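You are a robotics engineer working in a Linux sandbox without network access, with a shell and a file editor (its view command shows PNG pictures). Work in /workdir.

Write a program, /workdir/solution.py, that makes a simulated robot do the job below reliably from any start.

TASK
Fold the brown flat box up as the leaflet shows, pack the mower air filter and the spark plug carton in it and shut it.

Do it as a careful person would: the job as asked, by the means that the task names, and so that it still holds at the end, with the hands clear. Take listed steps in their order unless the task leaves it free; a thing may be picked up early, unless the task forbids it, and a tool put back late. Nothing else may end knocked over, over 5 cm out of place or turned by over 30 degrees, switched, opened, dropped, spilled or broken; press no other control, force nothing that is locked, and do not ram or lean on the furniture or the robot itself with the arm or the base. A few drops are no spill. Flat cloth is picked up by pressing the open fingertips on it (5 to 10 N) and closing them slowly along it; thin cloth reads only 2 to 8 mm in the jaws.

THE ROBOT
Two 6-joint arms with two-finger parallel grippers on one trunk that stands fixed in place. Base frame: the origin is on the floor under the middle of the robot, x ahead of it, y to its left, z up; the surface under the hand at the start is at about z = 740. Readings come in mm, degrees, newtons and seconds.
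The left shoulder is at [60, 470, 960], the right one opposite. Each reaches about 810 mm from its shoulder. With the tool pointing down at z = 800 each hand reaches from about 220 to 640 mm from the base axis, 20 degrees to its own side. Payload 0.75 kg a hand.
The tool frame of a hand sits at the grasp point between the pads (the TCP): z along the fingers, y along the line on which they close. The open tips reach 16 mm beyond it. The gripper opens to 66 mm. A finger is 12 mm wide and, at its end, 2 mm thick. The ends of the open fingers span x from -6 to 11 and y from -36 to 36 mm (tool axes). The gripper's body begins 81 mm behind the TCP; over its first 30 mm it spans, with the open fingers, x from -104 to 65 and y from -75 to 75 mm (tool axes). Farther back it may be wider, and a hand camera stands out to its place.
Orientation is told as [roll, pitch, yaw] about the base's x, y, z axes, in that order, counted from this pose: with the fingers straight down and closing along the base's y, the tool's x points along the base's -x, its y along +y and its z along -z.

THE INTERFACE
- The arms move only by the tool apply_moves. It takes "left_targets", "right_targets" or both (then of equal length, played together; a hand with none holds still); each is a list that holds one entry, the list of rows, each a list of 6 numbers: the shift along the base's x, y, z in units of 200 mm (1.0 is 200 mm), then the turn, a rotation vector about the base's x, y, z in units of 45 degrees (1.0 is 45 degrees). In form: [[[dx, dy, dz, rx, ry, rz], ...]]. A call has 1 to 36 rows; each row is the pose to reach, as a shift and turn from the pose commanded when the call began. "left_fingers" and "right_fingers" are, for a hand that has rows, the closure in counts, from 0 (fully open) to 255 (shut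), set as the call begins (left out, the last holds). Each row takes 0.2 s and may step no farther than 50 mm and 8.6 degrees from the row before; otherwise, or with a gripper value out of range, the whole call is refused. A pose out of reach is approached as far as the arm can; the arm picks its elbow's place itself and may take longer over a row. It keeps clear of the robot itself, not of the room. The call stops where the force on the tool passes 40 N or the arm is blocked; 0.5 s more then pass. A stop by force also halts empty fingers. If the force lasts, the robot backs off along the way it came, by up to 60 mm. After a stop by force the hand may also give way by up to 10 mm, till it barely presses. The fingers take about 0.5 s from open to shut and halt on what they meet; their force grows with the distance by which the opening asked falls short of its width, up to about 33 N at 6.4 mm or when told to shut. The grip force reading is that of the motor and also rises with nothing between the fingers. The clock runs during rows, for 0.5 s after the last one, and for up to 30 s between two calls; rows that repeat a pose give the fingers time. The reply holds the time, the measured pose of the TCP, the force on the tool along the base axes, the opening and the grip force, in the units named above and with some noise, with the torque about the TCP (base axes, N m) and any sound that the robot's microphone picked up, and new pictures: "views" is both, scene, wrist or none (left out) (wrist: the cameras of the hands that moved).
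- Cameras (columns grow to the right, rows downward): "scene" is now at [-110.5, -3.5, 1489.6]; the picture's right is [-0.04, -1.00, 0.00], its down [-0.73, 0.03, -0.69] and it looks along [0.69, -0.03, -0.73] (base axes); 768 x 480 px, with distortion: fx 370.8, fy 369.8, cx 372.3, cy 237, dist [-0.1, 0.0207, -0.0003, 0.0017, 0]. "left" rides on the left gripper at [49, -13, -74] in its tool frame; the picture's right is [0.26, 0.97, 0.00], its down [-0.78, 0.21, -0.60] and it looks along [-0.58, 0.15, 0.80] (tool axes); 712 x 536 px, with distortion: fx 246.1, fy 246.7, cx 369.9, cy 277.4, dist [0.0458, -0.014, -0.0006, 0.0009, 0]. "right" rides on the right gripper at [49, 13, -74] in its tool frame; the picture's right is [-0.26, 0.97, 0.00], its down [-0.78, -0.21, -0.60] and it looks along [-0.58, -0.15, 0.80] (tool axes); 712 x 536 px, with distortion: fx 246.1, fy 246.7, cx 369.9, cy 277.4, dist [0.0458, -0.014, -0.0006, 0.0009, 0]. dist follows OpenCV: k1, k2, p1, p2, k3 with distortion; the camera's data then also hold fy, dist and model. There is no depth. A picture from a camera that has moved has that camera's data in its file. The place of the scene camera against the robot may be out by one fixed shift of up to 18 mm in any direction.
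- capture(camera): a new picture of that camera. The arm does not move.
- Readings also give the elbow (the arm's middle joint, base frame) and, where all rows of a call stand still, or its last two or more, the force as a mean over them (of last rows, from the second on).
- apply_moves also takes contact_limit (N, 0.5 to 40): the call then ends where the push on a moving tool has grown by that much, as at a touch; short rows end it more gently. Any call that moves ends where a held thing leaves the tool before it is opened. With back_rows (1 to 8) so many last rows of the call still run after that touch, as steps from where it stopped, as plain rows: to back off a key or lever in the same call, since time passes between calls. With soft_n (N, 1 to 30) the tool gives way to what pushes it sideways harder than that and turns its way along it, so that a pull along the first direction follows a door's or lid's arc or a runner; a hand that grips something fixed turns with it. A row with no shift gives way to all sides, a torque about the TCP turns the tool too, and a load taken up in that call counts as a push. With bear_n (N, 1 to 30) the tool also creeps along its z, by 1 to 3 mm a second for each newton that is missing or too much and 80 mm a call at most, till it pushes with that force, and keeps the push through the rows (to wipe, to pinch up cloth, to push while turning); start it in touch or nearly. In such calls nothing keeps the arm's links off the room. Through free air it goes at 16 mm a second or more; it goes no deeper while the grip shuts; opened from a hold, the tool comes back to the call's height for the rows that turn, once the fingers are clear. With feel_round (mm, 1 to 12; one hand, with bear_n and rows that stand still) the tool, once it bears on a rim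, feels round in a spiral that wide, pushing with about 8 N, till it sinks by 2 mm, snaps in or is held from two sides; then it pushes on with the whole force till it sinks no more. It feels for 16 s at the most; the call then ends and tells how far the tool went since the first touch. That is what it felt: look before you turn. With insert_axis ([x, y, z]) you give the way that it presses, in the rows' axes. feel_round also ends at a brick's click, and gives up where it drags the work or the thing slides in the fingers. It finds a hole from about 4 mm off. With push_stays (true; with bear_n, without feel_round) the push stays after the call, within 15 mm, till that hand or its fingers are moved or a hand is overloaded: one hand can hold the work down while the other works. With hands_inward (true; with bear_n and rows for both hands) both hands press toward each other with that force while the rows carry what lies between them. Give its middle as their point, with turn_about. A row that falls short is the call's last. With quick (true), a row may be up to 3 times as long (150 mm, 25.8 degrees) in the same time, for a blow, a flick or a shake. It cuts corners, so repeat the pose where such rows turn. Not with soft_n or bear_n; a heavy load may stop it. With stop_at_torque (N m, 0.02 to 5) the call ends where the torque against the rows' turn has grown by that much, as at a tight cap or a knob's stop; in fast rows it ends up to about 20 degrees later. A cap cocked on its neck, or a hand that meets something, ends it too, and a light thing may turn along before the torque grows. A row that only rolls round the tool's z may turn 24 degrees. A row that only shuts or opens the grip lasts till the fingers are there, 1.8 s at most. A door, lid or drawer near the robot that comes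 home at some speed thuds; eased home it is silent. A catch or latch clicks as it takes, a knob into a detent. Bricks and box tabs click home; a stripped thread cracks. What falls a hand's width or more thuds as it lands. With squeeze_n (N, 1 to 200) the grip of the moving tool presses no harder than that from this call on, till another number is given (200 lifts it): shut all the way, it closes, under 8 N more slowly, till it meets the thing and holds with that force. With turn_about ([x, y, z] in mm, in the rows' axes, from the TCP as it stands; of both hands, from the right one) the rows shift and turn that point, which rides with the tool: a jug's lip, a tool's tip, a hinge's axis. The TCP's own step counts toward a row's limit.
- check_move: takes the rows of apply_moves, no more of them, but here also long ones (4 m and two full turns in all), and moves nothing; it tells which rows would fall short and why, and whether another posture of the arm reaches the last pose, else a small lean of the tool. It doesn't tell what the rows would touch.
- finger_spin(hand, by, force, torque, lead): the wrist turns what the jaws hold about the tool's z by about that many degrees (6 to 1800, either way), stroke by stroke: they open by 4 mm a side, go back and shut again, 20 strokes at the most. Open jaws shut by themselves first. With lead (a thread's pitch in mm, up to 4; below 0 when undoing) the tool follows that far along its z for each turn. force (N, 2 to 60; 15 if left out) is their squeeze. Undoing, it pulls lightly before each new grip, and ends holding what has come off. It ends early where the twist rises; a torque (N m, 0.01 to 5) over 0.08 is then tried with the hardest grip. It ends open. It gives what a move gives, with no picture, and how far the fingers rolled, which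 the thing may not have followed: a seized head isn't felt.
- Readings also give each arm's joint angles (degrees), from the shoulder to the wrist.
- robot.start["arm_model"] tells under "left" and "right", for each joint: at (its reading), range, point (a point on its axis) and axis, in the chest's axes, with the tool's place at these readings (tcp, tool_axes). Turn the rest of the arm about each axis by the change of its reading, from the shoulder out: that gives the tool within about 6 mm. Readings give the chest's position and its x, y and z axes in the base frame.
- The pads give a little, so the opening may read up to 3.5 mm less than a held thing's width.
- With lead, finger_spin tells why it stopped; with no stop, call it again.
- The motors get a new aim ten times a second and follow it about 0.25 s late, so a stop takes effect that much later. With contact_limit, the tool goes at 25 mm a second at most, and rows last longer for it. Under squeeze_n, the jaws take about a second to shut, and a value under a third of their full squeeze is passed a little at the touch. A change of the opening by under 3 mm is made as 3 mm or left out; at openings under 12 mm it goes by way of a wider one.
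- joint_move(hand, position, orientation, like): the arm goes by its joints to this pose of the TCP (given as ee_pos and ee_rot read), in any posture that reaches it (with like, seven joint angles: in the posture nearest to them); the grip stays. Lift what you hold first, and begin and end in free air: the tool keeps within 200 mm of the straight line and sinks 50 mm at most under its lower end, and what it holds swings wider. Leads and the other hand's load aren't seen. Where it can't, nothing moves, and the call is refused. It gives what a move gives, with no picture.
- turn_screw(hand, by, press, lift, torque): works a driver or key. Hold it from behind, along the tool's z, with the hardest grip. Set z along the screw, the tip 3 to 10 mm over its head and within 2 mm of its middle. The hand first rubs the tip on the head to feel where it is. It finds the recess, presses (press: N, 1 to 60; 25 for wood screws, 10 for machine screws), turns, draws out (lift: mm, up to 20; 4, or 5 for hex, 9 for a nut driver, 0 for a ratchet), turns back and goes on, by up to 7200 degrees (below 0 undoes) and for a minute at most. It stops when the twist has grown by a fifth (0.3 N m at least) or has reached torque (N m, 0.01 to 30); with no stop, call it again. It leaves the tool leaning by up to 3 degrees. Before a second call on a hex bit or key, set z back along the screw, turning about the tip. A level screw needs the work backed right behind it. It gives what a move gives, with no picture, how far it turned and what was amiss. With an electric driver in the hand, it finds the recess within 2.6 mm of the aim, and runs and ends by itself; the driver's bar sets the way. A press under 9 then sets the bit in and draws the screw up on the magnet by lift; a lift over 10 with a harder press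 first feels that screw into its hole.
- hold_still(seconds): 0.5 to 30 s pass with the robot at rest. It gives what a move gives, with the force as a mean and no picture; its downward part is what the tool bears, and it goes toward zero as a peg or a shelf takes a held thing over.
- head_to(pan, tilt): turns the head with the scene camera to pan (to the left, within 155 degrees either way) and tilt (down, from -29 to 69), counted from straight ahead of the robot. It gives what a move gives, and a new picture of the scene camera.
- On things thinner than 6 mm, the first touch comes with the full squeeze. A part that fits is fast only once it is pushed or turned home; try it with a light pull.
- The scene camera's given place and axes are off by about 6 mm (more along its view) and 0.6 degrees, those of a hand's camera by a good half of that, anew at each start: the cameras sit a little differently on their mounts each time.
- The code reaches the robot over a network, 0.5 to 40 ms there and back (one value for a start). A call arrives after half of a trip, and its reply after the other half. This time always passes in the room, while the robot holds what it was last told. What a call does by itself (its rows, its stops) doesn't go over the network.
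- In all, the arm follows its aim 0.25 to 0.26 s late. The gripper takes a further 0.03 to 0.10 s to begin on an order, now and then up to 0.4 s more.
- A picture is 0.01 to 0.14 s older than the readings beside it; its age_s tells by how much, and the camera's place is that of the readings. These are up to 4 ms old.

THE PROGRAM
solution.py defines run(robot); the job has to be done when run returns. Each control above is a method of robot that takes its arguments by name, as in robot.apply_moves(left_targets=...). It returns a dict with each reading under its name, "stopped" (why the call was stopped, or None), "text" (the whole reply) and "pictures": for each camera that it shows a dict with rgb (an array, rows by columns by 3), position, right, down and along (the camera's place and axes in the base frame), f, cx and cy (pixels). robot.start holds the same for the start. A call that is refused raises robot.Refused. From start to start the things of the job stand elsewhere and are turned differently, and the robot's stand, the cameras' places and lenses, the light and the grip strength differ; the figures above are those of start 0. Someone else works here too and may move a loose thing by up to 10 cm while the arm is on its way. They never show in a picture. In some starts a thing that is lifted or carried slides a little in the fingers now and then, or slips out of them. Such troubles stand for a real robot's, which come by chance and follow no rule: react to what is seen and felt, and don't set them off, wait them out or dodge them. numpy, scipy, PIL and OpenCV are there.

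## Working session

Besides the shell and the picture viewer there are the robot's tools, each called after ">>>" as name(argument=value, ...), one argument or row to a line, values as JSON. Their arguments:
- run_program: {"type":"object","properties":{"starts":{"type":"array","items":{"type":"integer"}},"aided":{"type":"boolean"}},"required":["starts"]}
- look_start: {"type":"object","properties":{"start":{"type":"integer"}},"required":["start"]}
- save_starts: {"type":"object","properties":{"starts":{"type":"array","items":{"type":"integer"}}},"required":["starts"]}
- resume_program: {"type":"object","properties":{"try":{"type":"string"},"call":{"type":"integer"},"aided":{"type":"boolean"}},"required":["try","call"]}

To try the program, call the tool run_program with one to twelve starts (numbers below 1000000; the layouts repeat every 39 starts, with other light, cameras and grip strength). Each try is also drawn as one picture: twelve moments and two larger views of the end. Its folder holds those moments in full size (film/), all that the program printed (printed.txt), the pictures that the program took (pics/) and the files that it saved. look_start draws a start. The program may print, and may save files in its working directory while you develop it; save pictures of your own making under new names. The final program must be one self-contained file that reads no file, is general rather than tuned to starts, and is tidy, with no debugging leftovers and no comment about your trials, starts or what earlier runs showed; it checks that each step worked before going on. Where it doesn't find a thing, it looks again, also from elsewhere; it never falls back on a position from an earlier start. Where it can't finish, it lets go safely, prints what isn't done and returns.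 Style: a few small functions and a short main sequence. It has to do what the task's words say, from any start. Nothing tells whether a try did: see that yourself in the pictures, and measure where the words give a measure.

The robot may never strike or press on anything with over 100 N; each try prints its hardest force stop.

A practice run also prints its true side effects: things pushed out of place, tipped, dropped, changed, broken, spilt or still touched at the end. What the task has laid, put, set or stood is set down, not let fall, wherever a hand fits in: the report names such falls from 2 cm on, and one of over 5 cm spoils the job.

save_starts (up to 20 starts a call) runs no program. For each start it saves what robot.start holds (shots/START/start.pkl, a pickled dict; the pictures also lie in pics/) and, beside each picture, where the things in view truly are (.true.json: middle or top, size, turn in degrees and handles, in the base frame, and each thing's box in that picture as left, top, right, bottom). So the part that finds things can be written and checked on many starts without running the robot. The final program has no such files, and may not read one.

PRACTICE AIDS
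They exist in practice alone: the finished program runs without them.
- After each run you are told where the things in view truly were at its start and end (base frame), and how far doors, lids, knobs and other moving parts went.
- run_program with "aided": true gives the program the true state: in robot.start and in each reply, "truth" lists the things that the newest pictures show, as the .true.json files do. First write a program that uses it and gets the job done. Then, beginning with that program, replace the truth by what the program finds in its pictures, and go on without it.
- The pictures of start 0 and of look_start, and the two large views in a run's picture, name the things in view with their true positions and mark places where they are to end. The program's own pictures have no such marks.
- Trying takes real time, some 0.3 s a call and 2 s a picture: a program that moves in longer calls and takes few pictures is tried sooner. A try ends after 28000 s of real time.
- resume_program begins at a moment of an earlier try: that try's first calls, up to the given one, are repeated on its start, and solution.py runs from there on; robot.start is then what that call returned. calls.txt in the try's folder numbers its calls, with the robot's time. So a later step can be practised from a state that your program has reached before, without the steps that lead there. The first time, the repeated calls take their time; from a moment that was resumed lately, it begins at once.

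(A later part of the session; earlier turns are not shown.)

```bash
cd /workdir && cat src/c_mot.py src/d_cal.py
```

```text
# ---------------------------------------------------------------- moving

COMPLIANCE = np.array([0.37, 0.2, 0.22, 0.6, 0.4, 0.6])  # degrees that each joint gives for 1 N m
CLEAR = TABLE + 110  # a height for the fingertips that clears the box while its lid lies flat
OVERVIEW = TABLE + 170  # a height for the fingertips from which the hand's camera sees the box well


def joint_torques(hand, joints, force, point=(0, 0, 0), torque=(0, 0, 0)):
    """The torque (N m) on each joint from a force at a point of the tool, and from a torque on it."""
    tool, points, axes = chain(hand, joints)
    return np.cross(axes, apply(tool, point) - points) @ force / 1000 + axes @ torque


def gravity(hand, joints):
    """Roughly the torque (N m) that the arm's weight puts on each joint."""
    tool, points, axes = chain(hand, joints)
    masses = ((0.8, (points[0] + points[2]) / 2, 1), (0.9, (points[2] + points[3]) / 2, 2),
              (0.9, apply(tool, [-10, 0, -110]), 5))
    return np.array([sum(mass * np.cross(centre - points[j], -Z) @ axes[j] / 102
                         for mass, centre, last in masses if j <= last) for j in range(6)])


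def jacobian(hand, joints):
    """The tool's shift (base axes) and turn (its own axes) for one degree of each joint."""
    tool, points, axes = chain(hand, joints)
    return np.vstack([np.radians(np.cross(axes, tool[:3, 3] - points)).T, (axes @ tool[:3, :3]).T])


def tip(opening, finger):
    """The end of one finger (-1 or 1) in the tool's frame."""
    return PAD + Y * finger * (opening / 2 + 2)


def raised(tool, height=CLEAR):
    return shifted(tool, Z * max(0.0, height - apply(tool, PAD)[2]))


def home(hand):
    return pose(TOOL_DOWN, [340, 400 * SIDE[hand], 1000])


def bearing(force):
    """The options of a move that keeps pressing straight down."""
    return dict(press=force, bear_n=force, push_stays=True, insert_axis=[0, 0, -1])


def sample(start, waypoints, speed):
    """Poses, one for each row, along straight lines through the waypoints at `speed` mm a row, easing in at the end."""
    corners = [start, *waypoints]
    lengths = [max(d / speed, a / min(5.5, speed * 0.5), 1e-6) for d, a in map(gap, corners, corners[1:])]
    marks = np.r_[0, np.cumsum(lengths)]
    easing = [d / speed for d in (1.5, 5, 12, 24) if d / speed < min(1.6, marks[-1] * 0.8) and speed > 3]
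    steady = marks[-1] - max(easing, default=0)
    times = np.r_[np.linspace(0, steady, int(np.ceil(steady)) + 1)[1:], marks[-1] - np.array([0, *easing][-2::-1])]
    legs = np.clip(np.searchsorted(marks, times) - 1, 0, len(lengths) - 1)
    return [between(corners[i], corners[i + 1], (t - marks[i]) / lengths[i]) for i, t in zip(legs, times)]


class Arm:
    """One arm. Its joints come to rest off their command, by a bias, a sag under the arm's weight and a play from
    friction. A Kalman filter learns these, and the error of `aim`, the commanded pose; the rows make up for them."""

    def __init__(self, hand, belief, reply):
        self.hand, self.belief, self.contact, self.carrying = hand, belief, PAD, False
        self.lag = np.array([[-0.1, 0, 0, 0, -0.1, 0], [0, 0.2, 0.06, 0.6, 0.3, 0], [0.15, 1.0, 0.45, 0.2, 0.2, 0.2]])
        self.cov = np.diag(np.r_[[0.1, 0.3, 0.3, 0.1, 0.1, 0.1], [0, 0.05, 0.08, 0.2, 0.2, 0],
                                 [0.05, 0.2, 0.15, 0.07, 0.07, 0.07], np.zeros(6)] ** 2)
        self.read(reply)
        self.restart()

    def read(self, reply):
        hand = self.hand
        self.joints, self.opening = read_joints(reply, hand), reply[hand + '_grip_width']
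        self.strain = joint_torques(hand, self.joints, reply[hand + '_contact_force'], torque=reply[hand + '_torque'])

    def restart(self):
        """At the start and after a stop, the command is known only from where the arm stands and how it strains."""
        self.wanted, self.way, self.travel, self.press = self.joints, np.zeros(6), np.zeros(6), 0.0
        behind = (self.lag * self.causes(self.joints)).sum(0) + COMPLIANCE * self.strain
        self.aim = forward(self.hand, self.joints - behind)
        self.cov[18:, :] = self.cov[:, 18:] = 0
        self.cov[18:, 18:] = np.diag([2.5, 2.5, 3, 0.5, 0.5, 0.3]) ** 2

    def causes(self, joints):
        return np.array([np.ones(6), gravity(self.hand, joints), -self.way * max(0.45, 1 - self.press / 30)])

    def tool(self):
        """Where the tool truly is."""
        return forward(self.hand, self.joints + self.belief[self.hand + ' joints'])

    def goal(self):
        """Where the tool was last asked to be."""
        return forward(self.hand, self.wanted + self.belief[self.hand + ' joints'])

    def reading(self, tool, like=None, margin=3.0):
        """The joint readings at a true tool pose; None if it is out of the joints' range."""
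        zero = self.belief[self.hand + ' joints']
        joints = inverse(self.hand, tool, None if like is None else like + zero)
        if joints is not None and (JOINT_LOW + margin < joints - zero).all() and (joints - zero < JOINT_HIGH - margin).all():
            return joints - zero
        return None

    def room(self, tool):
        """How far the robot reckons the hand to be from its trunk at this pose."""
        return apply(forward(self.hand, self.reading(tool)), HAND_CORNERS)[:, 0].min() - TRUNK

    def reaches(self, *tools):
        """Whether the arm can take all these poses with room to spare and its wrist bent."""
        return all((joints := self.reading(tool, margin=12)) is not None and joints[4] > 20 and self.room(tool) > 8
                   for tool in tools)

    def nearest_x(self, y):
        """How near to the trunk the hand can work on the table when it is upright and its jaws close along x."""
        return 274 - self.room(placed(tool_frame(-Z, X), PAD, [260, y, TABLE]))

    def course(self, waypoints, speed):
        """The joint readings, one for each row, along a path of true tool poses; with more rows where a nearly
        straight wrist has to roll far."""
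        course, last, ahead = [self.wanted], self.goal(), sample(self.goal(), waypoints, speed)
        while ahead:
            joints = self.reading(ahead[0], course[-1])
            if joints is not None and np.abs(joints - course[-1]).max() < 18:
                course.append(joints)
                last = ahead.pop(0)
            elif joints is not None and max(gap(last, ahead[0])) > 0.1:
                ahead.insert(0, between(last, ahead[0], 0.5))
            else:
                raise Trouble(f'the {self.hand} arm cannot follow its path at {last[:3, 3].round()}')
        return course[1:]

    def rows(self, course, press):
        """The rows for a course of joint readings, while the point `contact` bears down with `press` newtons."""
        start, rows = self.aim, []
        for joints in course:
            step = joints - self.wanted
            self.travel = np.where(step * self.travel >= 0, self.travel + step, step)
            self.way = np.clip(self.way + step / 0.12, -1, 1)
            self.cov[range(6), range(6)] += np.array([1, 6, 6, 2, 3, 2]) ** 2 * 1e-4 * min(np.abs(step[:5]).max(), 3)
            self.wanted = joints
            self.press += np.clip(press - self.press, -8, 5)
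            give = COMPLIANCE * joint_torques(self.hand, joints, -Z * self.press, self.contact)
            aim = forward(self.hand, joints + give - (self.lag * self.causes(joints)).sum(0))
            distance, angle = gap(self.aim, aim)
            self.aim = between(self.aim, aim, 1 / max(1, distance / 49, angle / 8.4))
            rows.append([*(self.aim[:3, 3] - start[:3, 3]) / 200, *rotvec(self.aim[:3, :3] @ start[:3, :3].T) / 45])
        return rows

    def learn(self):
        """After a move through free air: learns from the joints that moved how far they trail."""
        moved = (np.abs(self.way) == 1) & (np.abs(self.travel) > 0.2)
        sent, causes = inverse(self.hand, self.aim, self.joints), self.causes(self.joints)
        if sent is None or not moved.any():
            return
        slopes = np.hstack([*map(np.diag, causes), np.linalg.pinv(jacobian(self.hand, sent))])[moved]
        surprise = (self.joints - sent - (self.lag * causes).sum(0))[moved]
        gain = self.cov @ slopes.T @ inv(slopes @ self.cov @ slopes.T + np.eye(moved.sum()) * 0.07 ** 2)
        change = gain @ surprise
        self.cov -= gain @ slopes @ self.cov
        self.lag += change[:18].reshape(3, 6)
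        self.lag[2] = np.clip(self.lag[2], 0.05, 2.0)
        self.aim = shifted(self.aim @ pose(from_rotvec(change[21:])), change[18:21])


class Rig:
    """The robot with what is known about it and about the box."""

    def __init__(self, robot):
        self.robot, self.reply, self.belief, self.clicks = robot, robot.start, Belief(), 0
        self.arms = {hand: Arm(hand, self.belief, robot.start) for hand in SIDE}
        self.left, self.right = self.arms.values()

    def take(self, reply):
        self.reply = reply
        self.clicks += str(reply.get('heard')).count('click')
        for arm in self.arms.values():
            arm.read(reply)

    def view(self, camera):
        return View(camera, {**self.reply, **self.robot.capture(camera=camera)})

    def wait(self, seconds):
        self.take(self.robot.hold_still(seconds=seconds))

    def play(self, hand, course, fingers=None, free=True, press=0.0, **options):
        """Plays a course of joint readings. Returns False if it was stopped."""
        arm, slips = self.arms[hand], 0
        course = course + course[-1:] * max(1, int(abs(press - arm.press) / 5) + 2 - len(course))
        if fingers is not None:
            options[hand + '_fingers'] = int(round(np.interp(fingers, [0, 66], [255, 0])))
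        while course:
            self.take(self.robot.apply_moves(**{hand + '_targets': [arm.rows(course[:36], press)]}, **options))
            stop, played = self.reply['stopped'] or '', 36
            if stop or 'out of reach' in self.reply['text']:
                for each in self.arms.values() if stop else [arm]:
                    each.restart()
                row = re.search(r'row (\d+).*left the tool', stop)
                if not row or arm.carrying or slips > 2:
                    return False
                played, slips, arm.press = max(int(row[1]) - 1, 0), slips + 1, press  # card slid off a finger
            course = course[played:]
        if free and not press:
            arm.learn()
        return True

    def move(self, hand, *waypoints, speed=28.0, settle=None, **options):
        """Moves the tool through true poses; with `settle`, goes on until it is that near to the last one."""
        arm = self.arms[hand]
        course = arm.course(waypoints, speed)
        done = self.play(hand, course, **options)
        for _ in range(4 if done and settle else 0):
            if gap(arm.tool(), arm.goal())[0] < settle:
                break
            arm.wanted = arm.joints
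            self.play(hand, course[-1:])
        return done

    def swing(self, hand, tool, *onward, **options):
        """Goes to a pose in free air by turning each joint evenly, never below its lower end; then straight on."""
        start, end = self.arms[hand].wanted + self.belief[hand + ' joints'], inverse(hand, tool)
        if end is None:
            raise Trouble(f'the {hand} arm cannot reach {tool[:3, 3].round()}')
        path = [forward(hand, start + (end - start) * share) for share in np.linspace(0, 1, 11)]
        floor = min(apply(path[0], PAD)[2], apply(tool, PAD)[2])
        return self.move(hand, *[raised(step, floor) for step in path[1:]], *onward, **options)

    def park(self, *hands):
        for hand in hands:
            if gap(self.arms[hand].goal(), home(hand))[0] > 20:
                self.swing(hand, home(hand))

    def bear(self, hand, tool, contact, force, opening):
        """Sets a point of the tool down on what lies under it at this pose, and bears on it."""
        self.arms[hand].contact = contact
        self.swing(hand, raised(tool), shifted(tool, Z * 30), fingers=opening)
        self.move(hand, shifted(tool, Z * 6), settle=2.0)
        self.move(hand, tool, speed=3, free=False)
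        self.move(hand, tool, press=force)

    def lift_off(self, hand, height=45.0):
        """Ends a press by going straight up."""
        self.move(hand, shifted(self.arms[hand].goal(), Z * height), speed=10, free=False)
        self.arms[hand].restart()


# ---------------------------------------------------------------- finding the box and getting to know the arms

def survey_pose(rig, hand, lean, swing, roll):
    """A tool pose from which the hand's camera sees the flat box, leaning less where the wrist would be straight."""
    middle = apply(rig.belief.box(), [0, 20 + 50 * SIDE[hand], 0])
    heading = unit((middle - shoulder(hand)) * [1, 1, 0])
    across = np.cross(Z, heading)
    pointing = turn(heading, swing * SIDE[hand]) @ turn(across, -lean) @ -Z
    frame = tool_frame(pointing, turn(Z, roll * SIDE[hand]) @ across)
    sight = frame[:3, :3] @ unit([-0.25, 0, 1])
    place = middle - sight * 130 / -sight[2]
    place[0] = np.clip(place[0], 290 + 120 * pointing[0], 440)
    while (joints := inverse(hand, shifted(frame, place))) is None or joints[2] < 40:
        place = place + unit((shoulder(hand) - place) * [0.3, 1, 0]) * 10
    if lean > 0 and (joints[4] < 28 or abs(joints[3]) > 80):
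        return survey_pose(rig, hand, lean - 5, swing, roll)
    return shifted(frame, place)


def calibrate(rig, hand):
    """Learns an arm's zero errors and its camera's mount from pictures of the flat box."""
    shift = mount_shift(rig.view(hand))
    if shift is not None:
        rig.belief.expect(hand + ' mount', [*shift, 0, 0, 0], [0.7, 0.7, 1.0, 0.25, 0.25, 0.25])
    suited = 0
    for count, angles in enumerate(((10, 0, 20), (45, 25, -50), (20, -25, 70), (35, 0, 0), (0, 15, -20))):
        rig.swing(hand, survey_pose(rig, hand, *angles))
        views = [rig.view(hand)]
        rig.belief.update(views, (38, 24, 12, 6, 3, 3) if count < 3 else (12, 6, 3, 3))
        suited += rig.belief.suits(views)
    rig.park(hand)
    return suited >= 3


def survey(rig):
    """Finds the flat box and learns the arms' and cameras' errors from it. It must lie still all the while."""
    belief = rig.belief
    rig.park(*SIDE)
    for pan, tilt in ((3, 54), (3, 52), (15, 54), (-10, 48)):
        belief.forget()
        view = View('scene', rig.robot.head_to(pan=pan, tilt=tilt))
        place = search_box(view, view.pose, {})
        if place is None:
            continue
        belief.expect('box', place, [20, 20, 4])
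        belief.update([view], (28, 18, 12, 7, 7))
        if all(calibrate(rig, hand) and belief.suits([rig.view('scene')]) for hand in SIDE):
            for key in ('left joints', 'left mount', 'right joints', 'right mount'):
                belief.expect(key, belief[key], belief.SURE)
            return
    raise Trouble('the flat box is not found')


def refit(belief, views, choices):
    """Fits the box to pictures, choosing among the given angles for some creases; says whether the result suits."""
    belief.scan(views, choices, 3.5, 7)
    belief.scan(views, {name: belief[name] + np.arange(-5, 6, 2.5) for name in choices}, 1.5, 4)
    belief.update(views, (4, 3, 3))
    return belief.suits(views)


def watch(rig, hand=None, choices=None):
    """Follows the box with the scene camera and a hand's camera. If it is not where it was, searches the table."""
    belief, choices = rig.belief, choices or {}
    known = belief.x.copy(), belief.cov.copy()
    for attempt in range(3):
        views = [rig.view(camera) for camera in ('scene', hand) if camera]
        for search in (False, True):
            belief.x, belief.cov = (part.copy() for part in known)
            if search:
                place = search_box(views[0], belief.camera(views[0]), belief.folds())
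                belief.expect('box', belief['box'] if place is None else place, [8, 8, 3])
            if refit(belief, views, choices):
                return
        belief.x, belief.cov = (part.copy() for part in known)
        if hand:
            rig.move(hand, between(rig.arms[hand].goal(), home(hand), 0.4 + 0.6 * attempt))
    raise Trouble('the box is not found again')
```

```bash
cd /workdir && cat src/e_items.py src/f_fold.py
```

```text
# ---------------------------------------------------------------- the filter and the carton

Item = namedtuple('Item', 'name size hues squeeze slot')
ITEMS = (Item('air filter', (110, 52, 20), (0, 39), 10, (22, 5)),
         Item('spark plug carton', (88, 22, 22), (44, 70), 8, (-38, 5)))
WAITING_PLACES = [on_table(x, -335, 90) for x in (485, 375, 295)]


def item_corners(item, place):
    length, width, height = item.size
    return apply(place, list(itertools.product((-length / 2, length / 2), (-width / 2, width / 2), (0, height))))


def item_patch(view, camera, item):
    """The pixels of the largest patch of an item's colour on the table, and their base x, y; None if there is none."""
    hue, saturation, value = cv2.cvtColor(view.rgb, cv2.COLOR_RGB2HSV).transpose(2, 0, 1)
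    stronger_than_card = saturation * value > np.interp(hue, [20, 26, 40, 47], [65, 120, 120, 95])
    pixels = np.argwhere((hue >= item.hues[0]) & (hue <= item.hues[1]) & stronger_than_card)[:, ::-1]
    places = view.places(camera, pixels, TABLE + 15)
    near = ((places > [180, -440]) & (places < [750, 340])).all(1)
    if near.sum() < 15:
        return None
    pixels, places = pixels[near], places[near]
    cells, plan = ((places - [180, -440]) / 3).astype(int).T, np.zeros((191, 261), np.uint8)
    plan[tuple(cells)] = 1
    labels = cv2.connectedComponents(cv2.dilate(plan, np.ones((7, 7), np.uint8)))[1]
    chosen = labels[tuple(cells)] == np.bincount(labels[plan > 0]).argmax()
    return pixels[chosen], places[chosen]


def fit_item(view, camera, item):
    """The pose at which an item's silhouette covers its colour and none of the table; None if it is not seen."""
    patch = item_patch(view, camera, item)
    if patch is None:
        return None
    coloured = cv2.fillConvexPoly(np.zeros(view.rgb.shape[:2], np.uint8), cv2.convexHull(patch[0].astype(np.int32)), 1)
    size = np.ptp(patch[0], axis=0).max()
    step, rim = max(1, size // 70), np.ones((size // 2 + 9,) * 2, np.uint8)
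    rows, columns = np.array(np.nonzero(cv2.dilate(coloured, rim)[::step, ::step])) * step
    rgb = view.rgb[rows, columns]
    blue = np.clip(warmth(rgb) / np.median([*warmth(rgb)[is_table(rgb)], -0.1]), 0, 1)  # glare is paler than the table
    evidence = np.where(coloured[rows, columns], 1.0, -0.05 * is_card(rgb) - is_table(rgb) * blue ** 3)

    def cover(place):
        corners = view.pixels(camera, item_corners(item, on_table(*place)))
        hull = cv2.convexHull(corners.astype(np.float32))[:, 0]
        outward = unit((np.roll(hull, -1, 0) - hull)[:, ::-1] * [1, -1])
        beyond = (np.c_[columns, rows] @ outward.T - (hull * outward).sum(1)).max(1)
        return np.clip(0.5 - beyond / (2 * step), 0, 1) @ evidence * step ** 2, cv2.contourArea(hull)

    middle, _, angle = cv2.minAreaRect(patch[1].astype(np.float32))
    fits = [minimize(lambda x: -cover(x)[0], start, method='Nelder-Mead',
                     options=dict(initial_simplex=start + np.eye(4, 3, -1) * 8, xatol=0.2, fatol=1))
            for start in np.array([[*middle, angle + extra] for extra in (0, 45, 90, 135)])]
    place = min(fits, key=lambda fit: fit.fun).x
    score, area = cover(place)
    return on_table(*place) if score > 0.15 * area else None


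def see_item(rig, camera, item):
    view = rig.view(camera)
    return fit_item(view, rig.belief.camera(view), item)


def find_item(rig, item):
    """An item's pose from the scene camera, or else from the right hand's camera at several places."""
    rig.park(*SIDE)
    for spot in (None, (300, -300, 30), (300, -120, 30), (400, -250, 0), (470, -120, 0)):
        if spot:
            rig.swing('right', pose(turn(Y, spot[2]) @ TOOL_DOWN, [*spot[:2], TABLE + 220]), fingers=66)
        place = see_item(rig, 'right' if spot else 'scene', item)
        if place is not None:
            return place
    raise Trouble(f'the {item.name} is not found')


def item_grips(rig, place, target):
    """The ways to take an item across its middle and set it down at the target, the easiest first.
    Each is a pair of tool poses; the hand leans along the item where that lengthens its reach."""
    grips = []
    for lean, end, flip in itertools.product((20, 10, 30), (1, -1), (1, -1)):
        grip = placed(tool_frame([sind(lean), 0, -cosd(lean)], flip * Y), PAD, [3, 0, 6])
        pair = place @ pose(turn(Z, 90 - 90 * end)) @ grip, target @ grip
        if rig.right.reaches(*pair, *(shifted(tool, Z * 90) for tool in pair)):
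            rolls = [rig.right.reading(tool)[5] for tool in pair]
            grips.append((abs(lean - 20) * 8 + np.abs(rolls).max() + np.ptp(rolls), pair))
    return [pair for _, pair in sorted(grips, key=lambda grip: grip[0])]


def drag_into_reach(rig, item, place):
    """Presses the shut fingers lightly on an item that lies too far off, or too near the trunk, to be gripped,
    and drags it."""
    top = apply(place, Z * item.size[2])

    def on_top(point):
        away = (point - shoulder('right')) * [1, 1, 0]
        lean = np.clip((np.linalg.norm(away) - 530) / 3.2, 15, 50)
        frame = tool_frame(unit(away) * sind(lean) - Z * cosd(lean), np.cross(Z, away))
        return placed(frame if top[0] > 330 else pose(turn(Y, 30) @ TOOL_DOWN), PAD, point)

    way = np.array([400, -230, top[2]]) - top
    rig.bear('right', on_top(top), PAD, 7, 0)
    rig.move('right', on_top(top + way * 130 / max(np.linalg.norm(way), 130)), speed=10, press=7)
    rig.lift_off('right', 90)


def pick(rig, item, place, target):
    """Takes an item, after closer looks from above. Returns the tool's pose for setting it down, or None."""
    for _ in range(3):
        grips = item_grips(rig, place, target)
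        if not grips:
            return drag_into_reach(rig, item, place)
        below = [pair for pair in grips if np.less(gap(rig.right.goal(), shifted(pair[0], Z * 90)), (25, 20)).all()]
        if below:
            break
        rig.swing('right', shifted(grips[0][0], Z * 90), fingers=min(item.size[1] + 22, 66))
        place = see_item(rig, 'right', item)
        if place is None:
            return None
    else:
        return None
    take, put = below[0]
    rig.move('right', shifted(take, Z * 28), settle=1.5)
    again = see_item(rig, 'right', item)
    unmoved = again is not None and (np.abs(apply(inv(place), again[:3, 3])[:2]) < [25, 6]).all()
    if unmoved and rig.move('right', take, speed=5, settle=2.0, contact_limit=20):
        rig.move('right', take, fingers=0, squeeze_n=item.squeeze, free=False)
        rig.wait(1)
        rig.right.carrying = abs(rig.right.opening - item.size[1] + 1) < 5
    return put if rig.right.carrying else None


def carry(rig, item, place, target):
    """Carries an item to the target, as low as the way allows, and sets it down."""
    arm, put = rig.right, pick(rig, item, place, target)
    if put is not None:
        start, box = arm.goal(), rig.belief.box()
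        boxed = [np.abs(apply(inv(box), tool[:3, 3])[:2]).max() < 130 for tool in (start, put)]
        way = [shifted(start, Z * (64 if boxed[0] else 34)), shifted(put, Z * (64 if boxed[1] else 34))]
        if boxed[1] and not boxed[0] and apply(inv(box), start[:3, 3])[1] < -200:
            way[1:1] = [shifted(put, Z * height - box[:3, 1] * 190) for height in (34, 64)]
        if rig.move('right', way[0], speed=12, free=False) and rig.swing('right', *way[1:], speed=18, settle=2.0):
            rig.move('right', put, speed=10, free=False)
            rig.move('right', put, press=2)
    arm.carrying = False
    rig.move('right', arm.goal(), fingers=min(item.size[1] + 16, 66), free=False)
    rig.move('right', raised(arm.goal()), speed=18, free=False)


def bring(rig, item, choose_target, arrived):
    """Carries an item until it is seen to have arrived."""
    for attempt in itertools.count():
        place = find_item(rig, item)
        if arrived(item_corners(item, place)):
            return
        if attempt == 8:
            raise Trouble(f'the {item.name} cannot be moved')
        carry(rig, item, place, choose_target())


def clear_space(rig):
    """Moves the things that lie where the box is to be folded to the side."""
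    def aside(corners):
        return (corners[:, 1] < np.interp(corners[:, 0], [425, 440, 500, 560], [-265, -150, -90, -20])).all()

    for item, other in zip(ITEMS, ITEMS[::-1]):
        def free_place():
            taken = item_corners(other, find_item(rig, other))[:, :2]
            return max(WAITING_PLACES, key=lambda place: min(95, *np.linalg.norm(taken - place[:2, 3], axis=1)))

        bring(rig, item, free_place, aside)


def pack(rig):
    """Lays both things in the tray, side by side and clear of where the flap and the wings go in."""
    def packed(corners):
        return (np.abs(apply(inv(rig.belief.box()), corners)[:, :2] - [0, 7]) < [78, 69]).all()

    for item in ITEMS * 2:
        def slot():
            watch(rig)
            return rig.belief.box() @ pose(turn(Z, 90), [*item.slot, CARD])

        bring(rig, item, slot, packed)


# ---------------------------------------------------------------- sliding the box and creasing its panels

def leaning(hand, lean):
    """The tool's turn in the box's frame with the jaws across the box and the hand leaning toward its own arm."""
    return tool_frame([0, -SIDE[hand] * sind(lean), -cosd(lean)], SIDE[hand] * X)


def hold_down(rig, hand, point, lean, force):
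    """Presses the shut fingers on a point of the box that lies flat on the table."""
    tool = rig.belief.box() @ placed(leaning(hand, lean), PAD, [*point, CARD])
    rig.bear(hand, tool, PAD, force, 0)
    rig.move(hand, tool, **bearing(force))


def face_grip(rig, name, point, pointing, flip):
    """The tool's pose for a grip on both faces of a panel; point and pointing are given in the flat box."""
    return rig.belief.panel(name) @ placed(tool_frame(pointing, flip * Z), PAD, [*point, CARD / 2])


def take_wall(rig, hand, tool):
    """Grips a standing panel by its faces; says whether there is card between the fingers."""
    rig.swing(hand, raised(tool), shifted(tool, -tool[:3, 2] * 30), fingers=26)
    rig.move(hand, tool, settle=1.5)
    rig.move(hand, tool, fingers=0, squeeze_n=25, free=False)
    return 0.5 < rig.arms[hand].opening < 6


def leave_wall(rig, hand):
    arm = rig.arms[hand]
    rig.move(hand, arm.goal(), fingers=24, free=False)
    away = shifted(arm.goal(), -arm.goal()[:3, 2] * 45)
    rig.move(hand, away, raised(away))


def drag_box(rig, target):
    """Drags the flat box under the left fingertips. That does not turn it."""
    box = rig.belief.box()
    way = (target - box)[:3, 3]
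    hold_down(rig, 'left', (np.clip(296 - apply(box, Y * 112)[0], 0, 50), 112), 15, 12)
    rig.move('left', shifted(rig.left.goal(), way), speed=10, **bearing(12))
    rig.belief.expect('box', rig.belief['box'] + way, [3, 3, 2])
    rig.lift_off('left')


def turn_box(rig):
    """Turns the flat box square: each hand in turn drags its end of the box round the other one's fingertips,
    a little too far, as the arms give."""
    box, yaw = rig.belief.box(), rig.belief['box'][2] - 7
    hold_down(rig, 'right', (np.clip(305 - apply(box, -Y * 160)[0], 0, 70), -160), 35, 12)
    hold_down(rig, 'left', (30, 112), 15, 12)
    for hand, pin, share in (('right', rig.left, 0.6), ('left', rig.right, 0.4)):
        motion = about(apply(pin.goal(), PAD), Z, -yaw * share)
        rig.move(hand, motion @ rig.arms[hand].goal(), speed=10, **bearing(12))
    rig.belief.expect('box', rig.belief['box'] * [1, 1, 0], [3, 3, 2])
    for hand in SIDE:
        rig.lift_off(hand)
    rig.move('left', raised(rig.left.goal(), OVERVIEW))
    rig.park('right')
    watch(rig, 'left')


def far_wall_grip(rig):
    return face_grip(rig, 'side+', (121, 15), [-cosd(15), -sind(15), 0], -1)


def steer_box(rig, target):
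    """Takes the box by its far side wall and slides it, square to the robot."""
    box, tool = rig.belief.box(), far_wall_grip(rig)
    if take_wall(rig, 'left', tool):
        rig.move('left', *[between(box, target, share) @ inv(box) @ tool for share in (0.25, 0.5, 0.75, 1)],
                 speed=12, settle=2.0)
        rig.belief.expect('box', [*target[:2, 3], 0], [3, 3, 2])
    leave_wall(rig, 'left')


def slide_box(rig, x, y):
    """Slides the box to a place. It is turned square as soon as it has a wall to be held by."""
    walled = rig.belief['side+'] > 55
    target = on_table(x, y, 0 if walled else rig.belief['box'][2])
    for attempt in itertools.count():
        distance, angle = gap(rig.belief.box(), target)
        if distance < (9 if walled else 18) + 2 * attempt and (angle < 3 + attempt or not walled):
            return
        if attempt == 5:
            raise Trouble('the box does not slide')
        (steer_box if walled else drag_box)(rig, target)
        rig.move('left', raised(rig.left.goal(), OVERVIEW))
        watch(rig, 'left')


def jaw_span(width, inset, lean, angle):
    """The opening at which leaning jaws, whose inner tip stands `inset` inside a crease, hold its panel at an angle."""
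    reach = np.linspace(0, width, 50)
    x, z = inset + reach * cosd(angle) + CARD / 2 * sind(angle), reach * sind(angle) - CARD / 2 * (1 + cosd(angle))
    touched = z * cosd(lean) - x * sind(lean) > -2
    return (x * cosd(lean) + z * sind(lean))[touched].max(initial=0)


def pinch(rig, name, along, width, over, place, extra):
    """Raises a panel toward the angle `over`: the left hand's inner fingertip holds the card down inside the crease,
    the outer finger bears on the panel's edge, and the hand leans over and shuts. A low panel is lifted by friction
    alone, so it gets `extra` force at first. As the hand opens, it draws the box back toward its `place`."""
    arm, angle = rig.left, max(rig.belief[name], 0)
    flat, low = angle < 5, angle < 18
    inset = min(60 - width, 12) if flat else min(0.92 * width, 57 - width * cosd(angle))
    lean, top = (-2.8, 18) if flat else (-1.0, np.interp(inset, [18, 34], [49, 35]))
    force, extra = 24 if flat or inset > 30 else 21, extra * low
    squeeze = (16 if flat else 13) + extra / 2
    crease, flip = rig.belief.box() @ crease_frame(name, along), np.sign(crease_frame(name)[:2, 0].sum())
    drift = np.clip(place[:3, 3] - rig.belief.box()[:3, 3], -25, 25)

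    def standing(lean, opening):
        arm.contact = tip(opening, -flip)
        return crease @ placed(tool_frame([sind(lean), 0, -cosd(lean)], flip * X), arm.contact, [-inset - 2, 0, CARD / 2])

    span = jaw_span(width, inset, lean, angle)
    rig.bear('left', standing(lean, min(span + 9, 66)), arm.contact, force + extra, min(span + 9, 66))
    rig.move('left', standing(lean, span), fingers=span - 6, squeeze_n=squeeze, speed=3, **bearing(force + extra))
    last = jaw_span(width, inset, top, min(over, 124 if inset < 30 else 180)) - 2
    for step in range(9):
        before, upright = arm.opening, lean < top
        lean = min(lean + (21 if flat else 12.5), top)
        opening = max(before - 10, last, jaw_span(width, inset, lean, 85 + lean) if upright else 0)
        if not rig.move('left', standing(lean, (before + opening) / 2), fingers=opening,
                        squeeze_n=squeeze if upright else 20, speed=8, **bearing(force + extra * (step == 0))):
            force = max(force - 4, 15)
        elif low and (lean == top or arm.opening < opening):
            break
        elif lean == top and (arm.opening < last + 3 or (arm.opening > before - 2 and not upright)):
            break
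    rig.wait(12 if arm.opening < 0.5 * width else 3)
    rig.move('left', standing(lean, arm.opening), **bearing(7))
    for share in (0.33, 0.67, 1.0)[0 if arm.opening < 35 else 2 if lean < 20 else 1:]:
        opening = arm.opening + (66 - arm.opening) * share
        rig.move('left', shifted(standing(lean + (15 - lean) * share, opening), drift * share), fingers=opening,
                 speed=10, **bearing(7))
    rig.belief.expect('box', rig.belief['box'] + drift - crease[:3, 0] * 10, [3, 3, 1])
    rig.lift_off('left', 20)
    upright = shifted(standing(0, 66), drift)
    rig.move('left', raised(upright), raised(shifted(upright, crease[:3, 0] * (inset - 60)), OVERVIEW))


def crease_up(rig, name, along, width, wanted):
    """Pinches a panel up, again and again, until it rests at about `wanted` degrees. The card springs back to 0.6 of
    the angle that it was held at."""
    place, over = rig.belief.box(), wanted / 0.6
    for attempt in itertools.count():
        angle = rig.belief[name]
        if angle >= wanted - 4 - attempt // 6:
            return
        if attempt == 20:
            raise Trouble(f'the {name} does not stay up')
        if gap(rig.belief.box(), place)[0] > 35 or gap(rig.belief.box(), place)[1] > 10:
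            slide_box(rig, *place[:2, 3])
        pinch(rig, name, along, width, over, place, min(2 * attempt, 6))
        watch(rig, 'left', {name: np.arange(0, 116, 5)})
        over += 5 * (angle > 0.7 * wanted)


def fold_ear(rig, name):
    """Takes an ear from above and swings it far into the tray, so that it springs back to a right angle; a front
    ear to a little less, so that it will lie close against the front wall."""
    s, start = (1 if name[-1] == '+' else -1), rig.belief[name]
    end, over = (1, 160) if name.startswith('back') else (-1, 147)
    crease = rig.belief.panel('side' + name[-1]) @ crease_frame(name)

    def arc(tool, first, last):
        angles = np.linspace(first, last, int(abs(last - first) / 10) + 2)
        return [about(crease[:3, 3], -crease[:3, 1], angle - start) @ tool for angle in angles]

    grips = [face_grip(rig, name, (s * 121, end * 110), -s * X, flip) for flip in (1, -1)]
    tool = min(grips, key=lambda tool: abs(inverse('left', arc(tool, start, over / 2)[-1])[5]))
    if take_wall(rig, 'left', tool):
        rig.move('left', *arc(tool, start, over), speed=10, free=False)
        rig.wait(15)
        rig.move('left', *arc(tool, over, 0.56 * over), speed=10, free=False)
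        rig.belief.expect(name, 0.56 * over, 4)
    leave_wall(rig, 'left')
    watch(rig, 'left', {name: np.arange(-15, 116, 5)})


def fold_sides(rig):
    """The box is first brought into reach, but not toward the leaflet behind it. It is turned if the pinching hand
    would have to lean along its own forearm."""
    for _ in range(3):
        x = rig.belief['box'][0]
        depth = apply(rig.belief.box(), EDGE_POINT)[:, 0].max() - x
        slide_box(rig, max(486 - depth, min(x, 345)), 200)
        if rig.belief['box'][2] > -10:
            break
        turn_box(rig)
    crease_up(rig, 'side+', 0, 49.2, 85)
    slide_box(rig, rig.left.nearest_x(200) + 118, 200)
    crease_up(rig, 'side-', 0, 49.2, 85)


def fold_ears(rig):
    slide_box(rig, rig.left.nearest_x(200) + 93, 200)
    for side, x in (('+', -50), ('-', 70)):
        hold_down(rig, 'right', (x, -168), 35, 10)
        for name in ('front ear' + side, 'back ear' + side) * 3:
            if rig.belief[name] < 66:
                fold_ear(rig, name)
        rig.lift_off('right')
    rig.park('right')
    if min(rig.belief[name] for name in CREASES if 'ear' in name) < 66:
        raise Trouble('an ear does not stay in')


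def crease_lid(rig):
    """Raises the wings to a right angle and the flap less far, so that it will wedge behind the front wall."""
    slide_box(rig, 330, 0)
    crease_up(rig, 'wing+', 221, 41.3, 89)
    slide_box(rig, rig.left.nearest_x(290) + 114, 70)
    crease_up(rig, 'wing-', 221, 41.3, 89)
    crease_up(rig, 'flap', 0, 40.8, 63)
```

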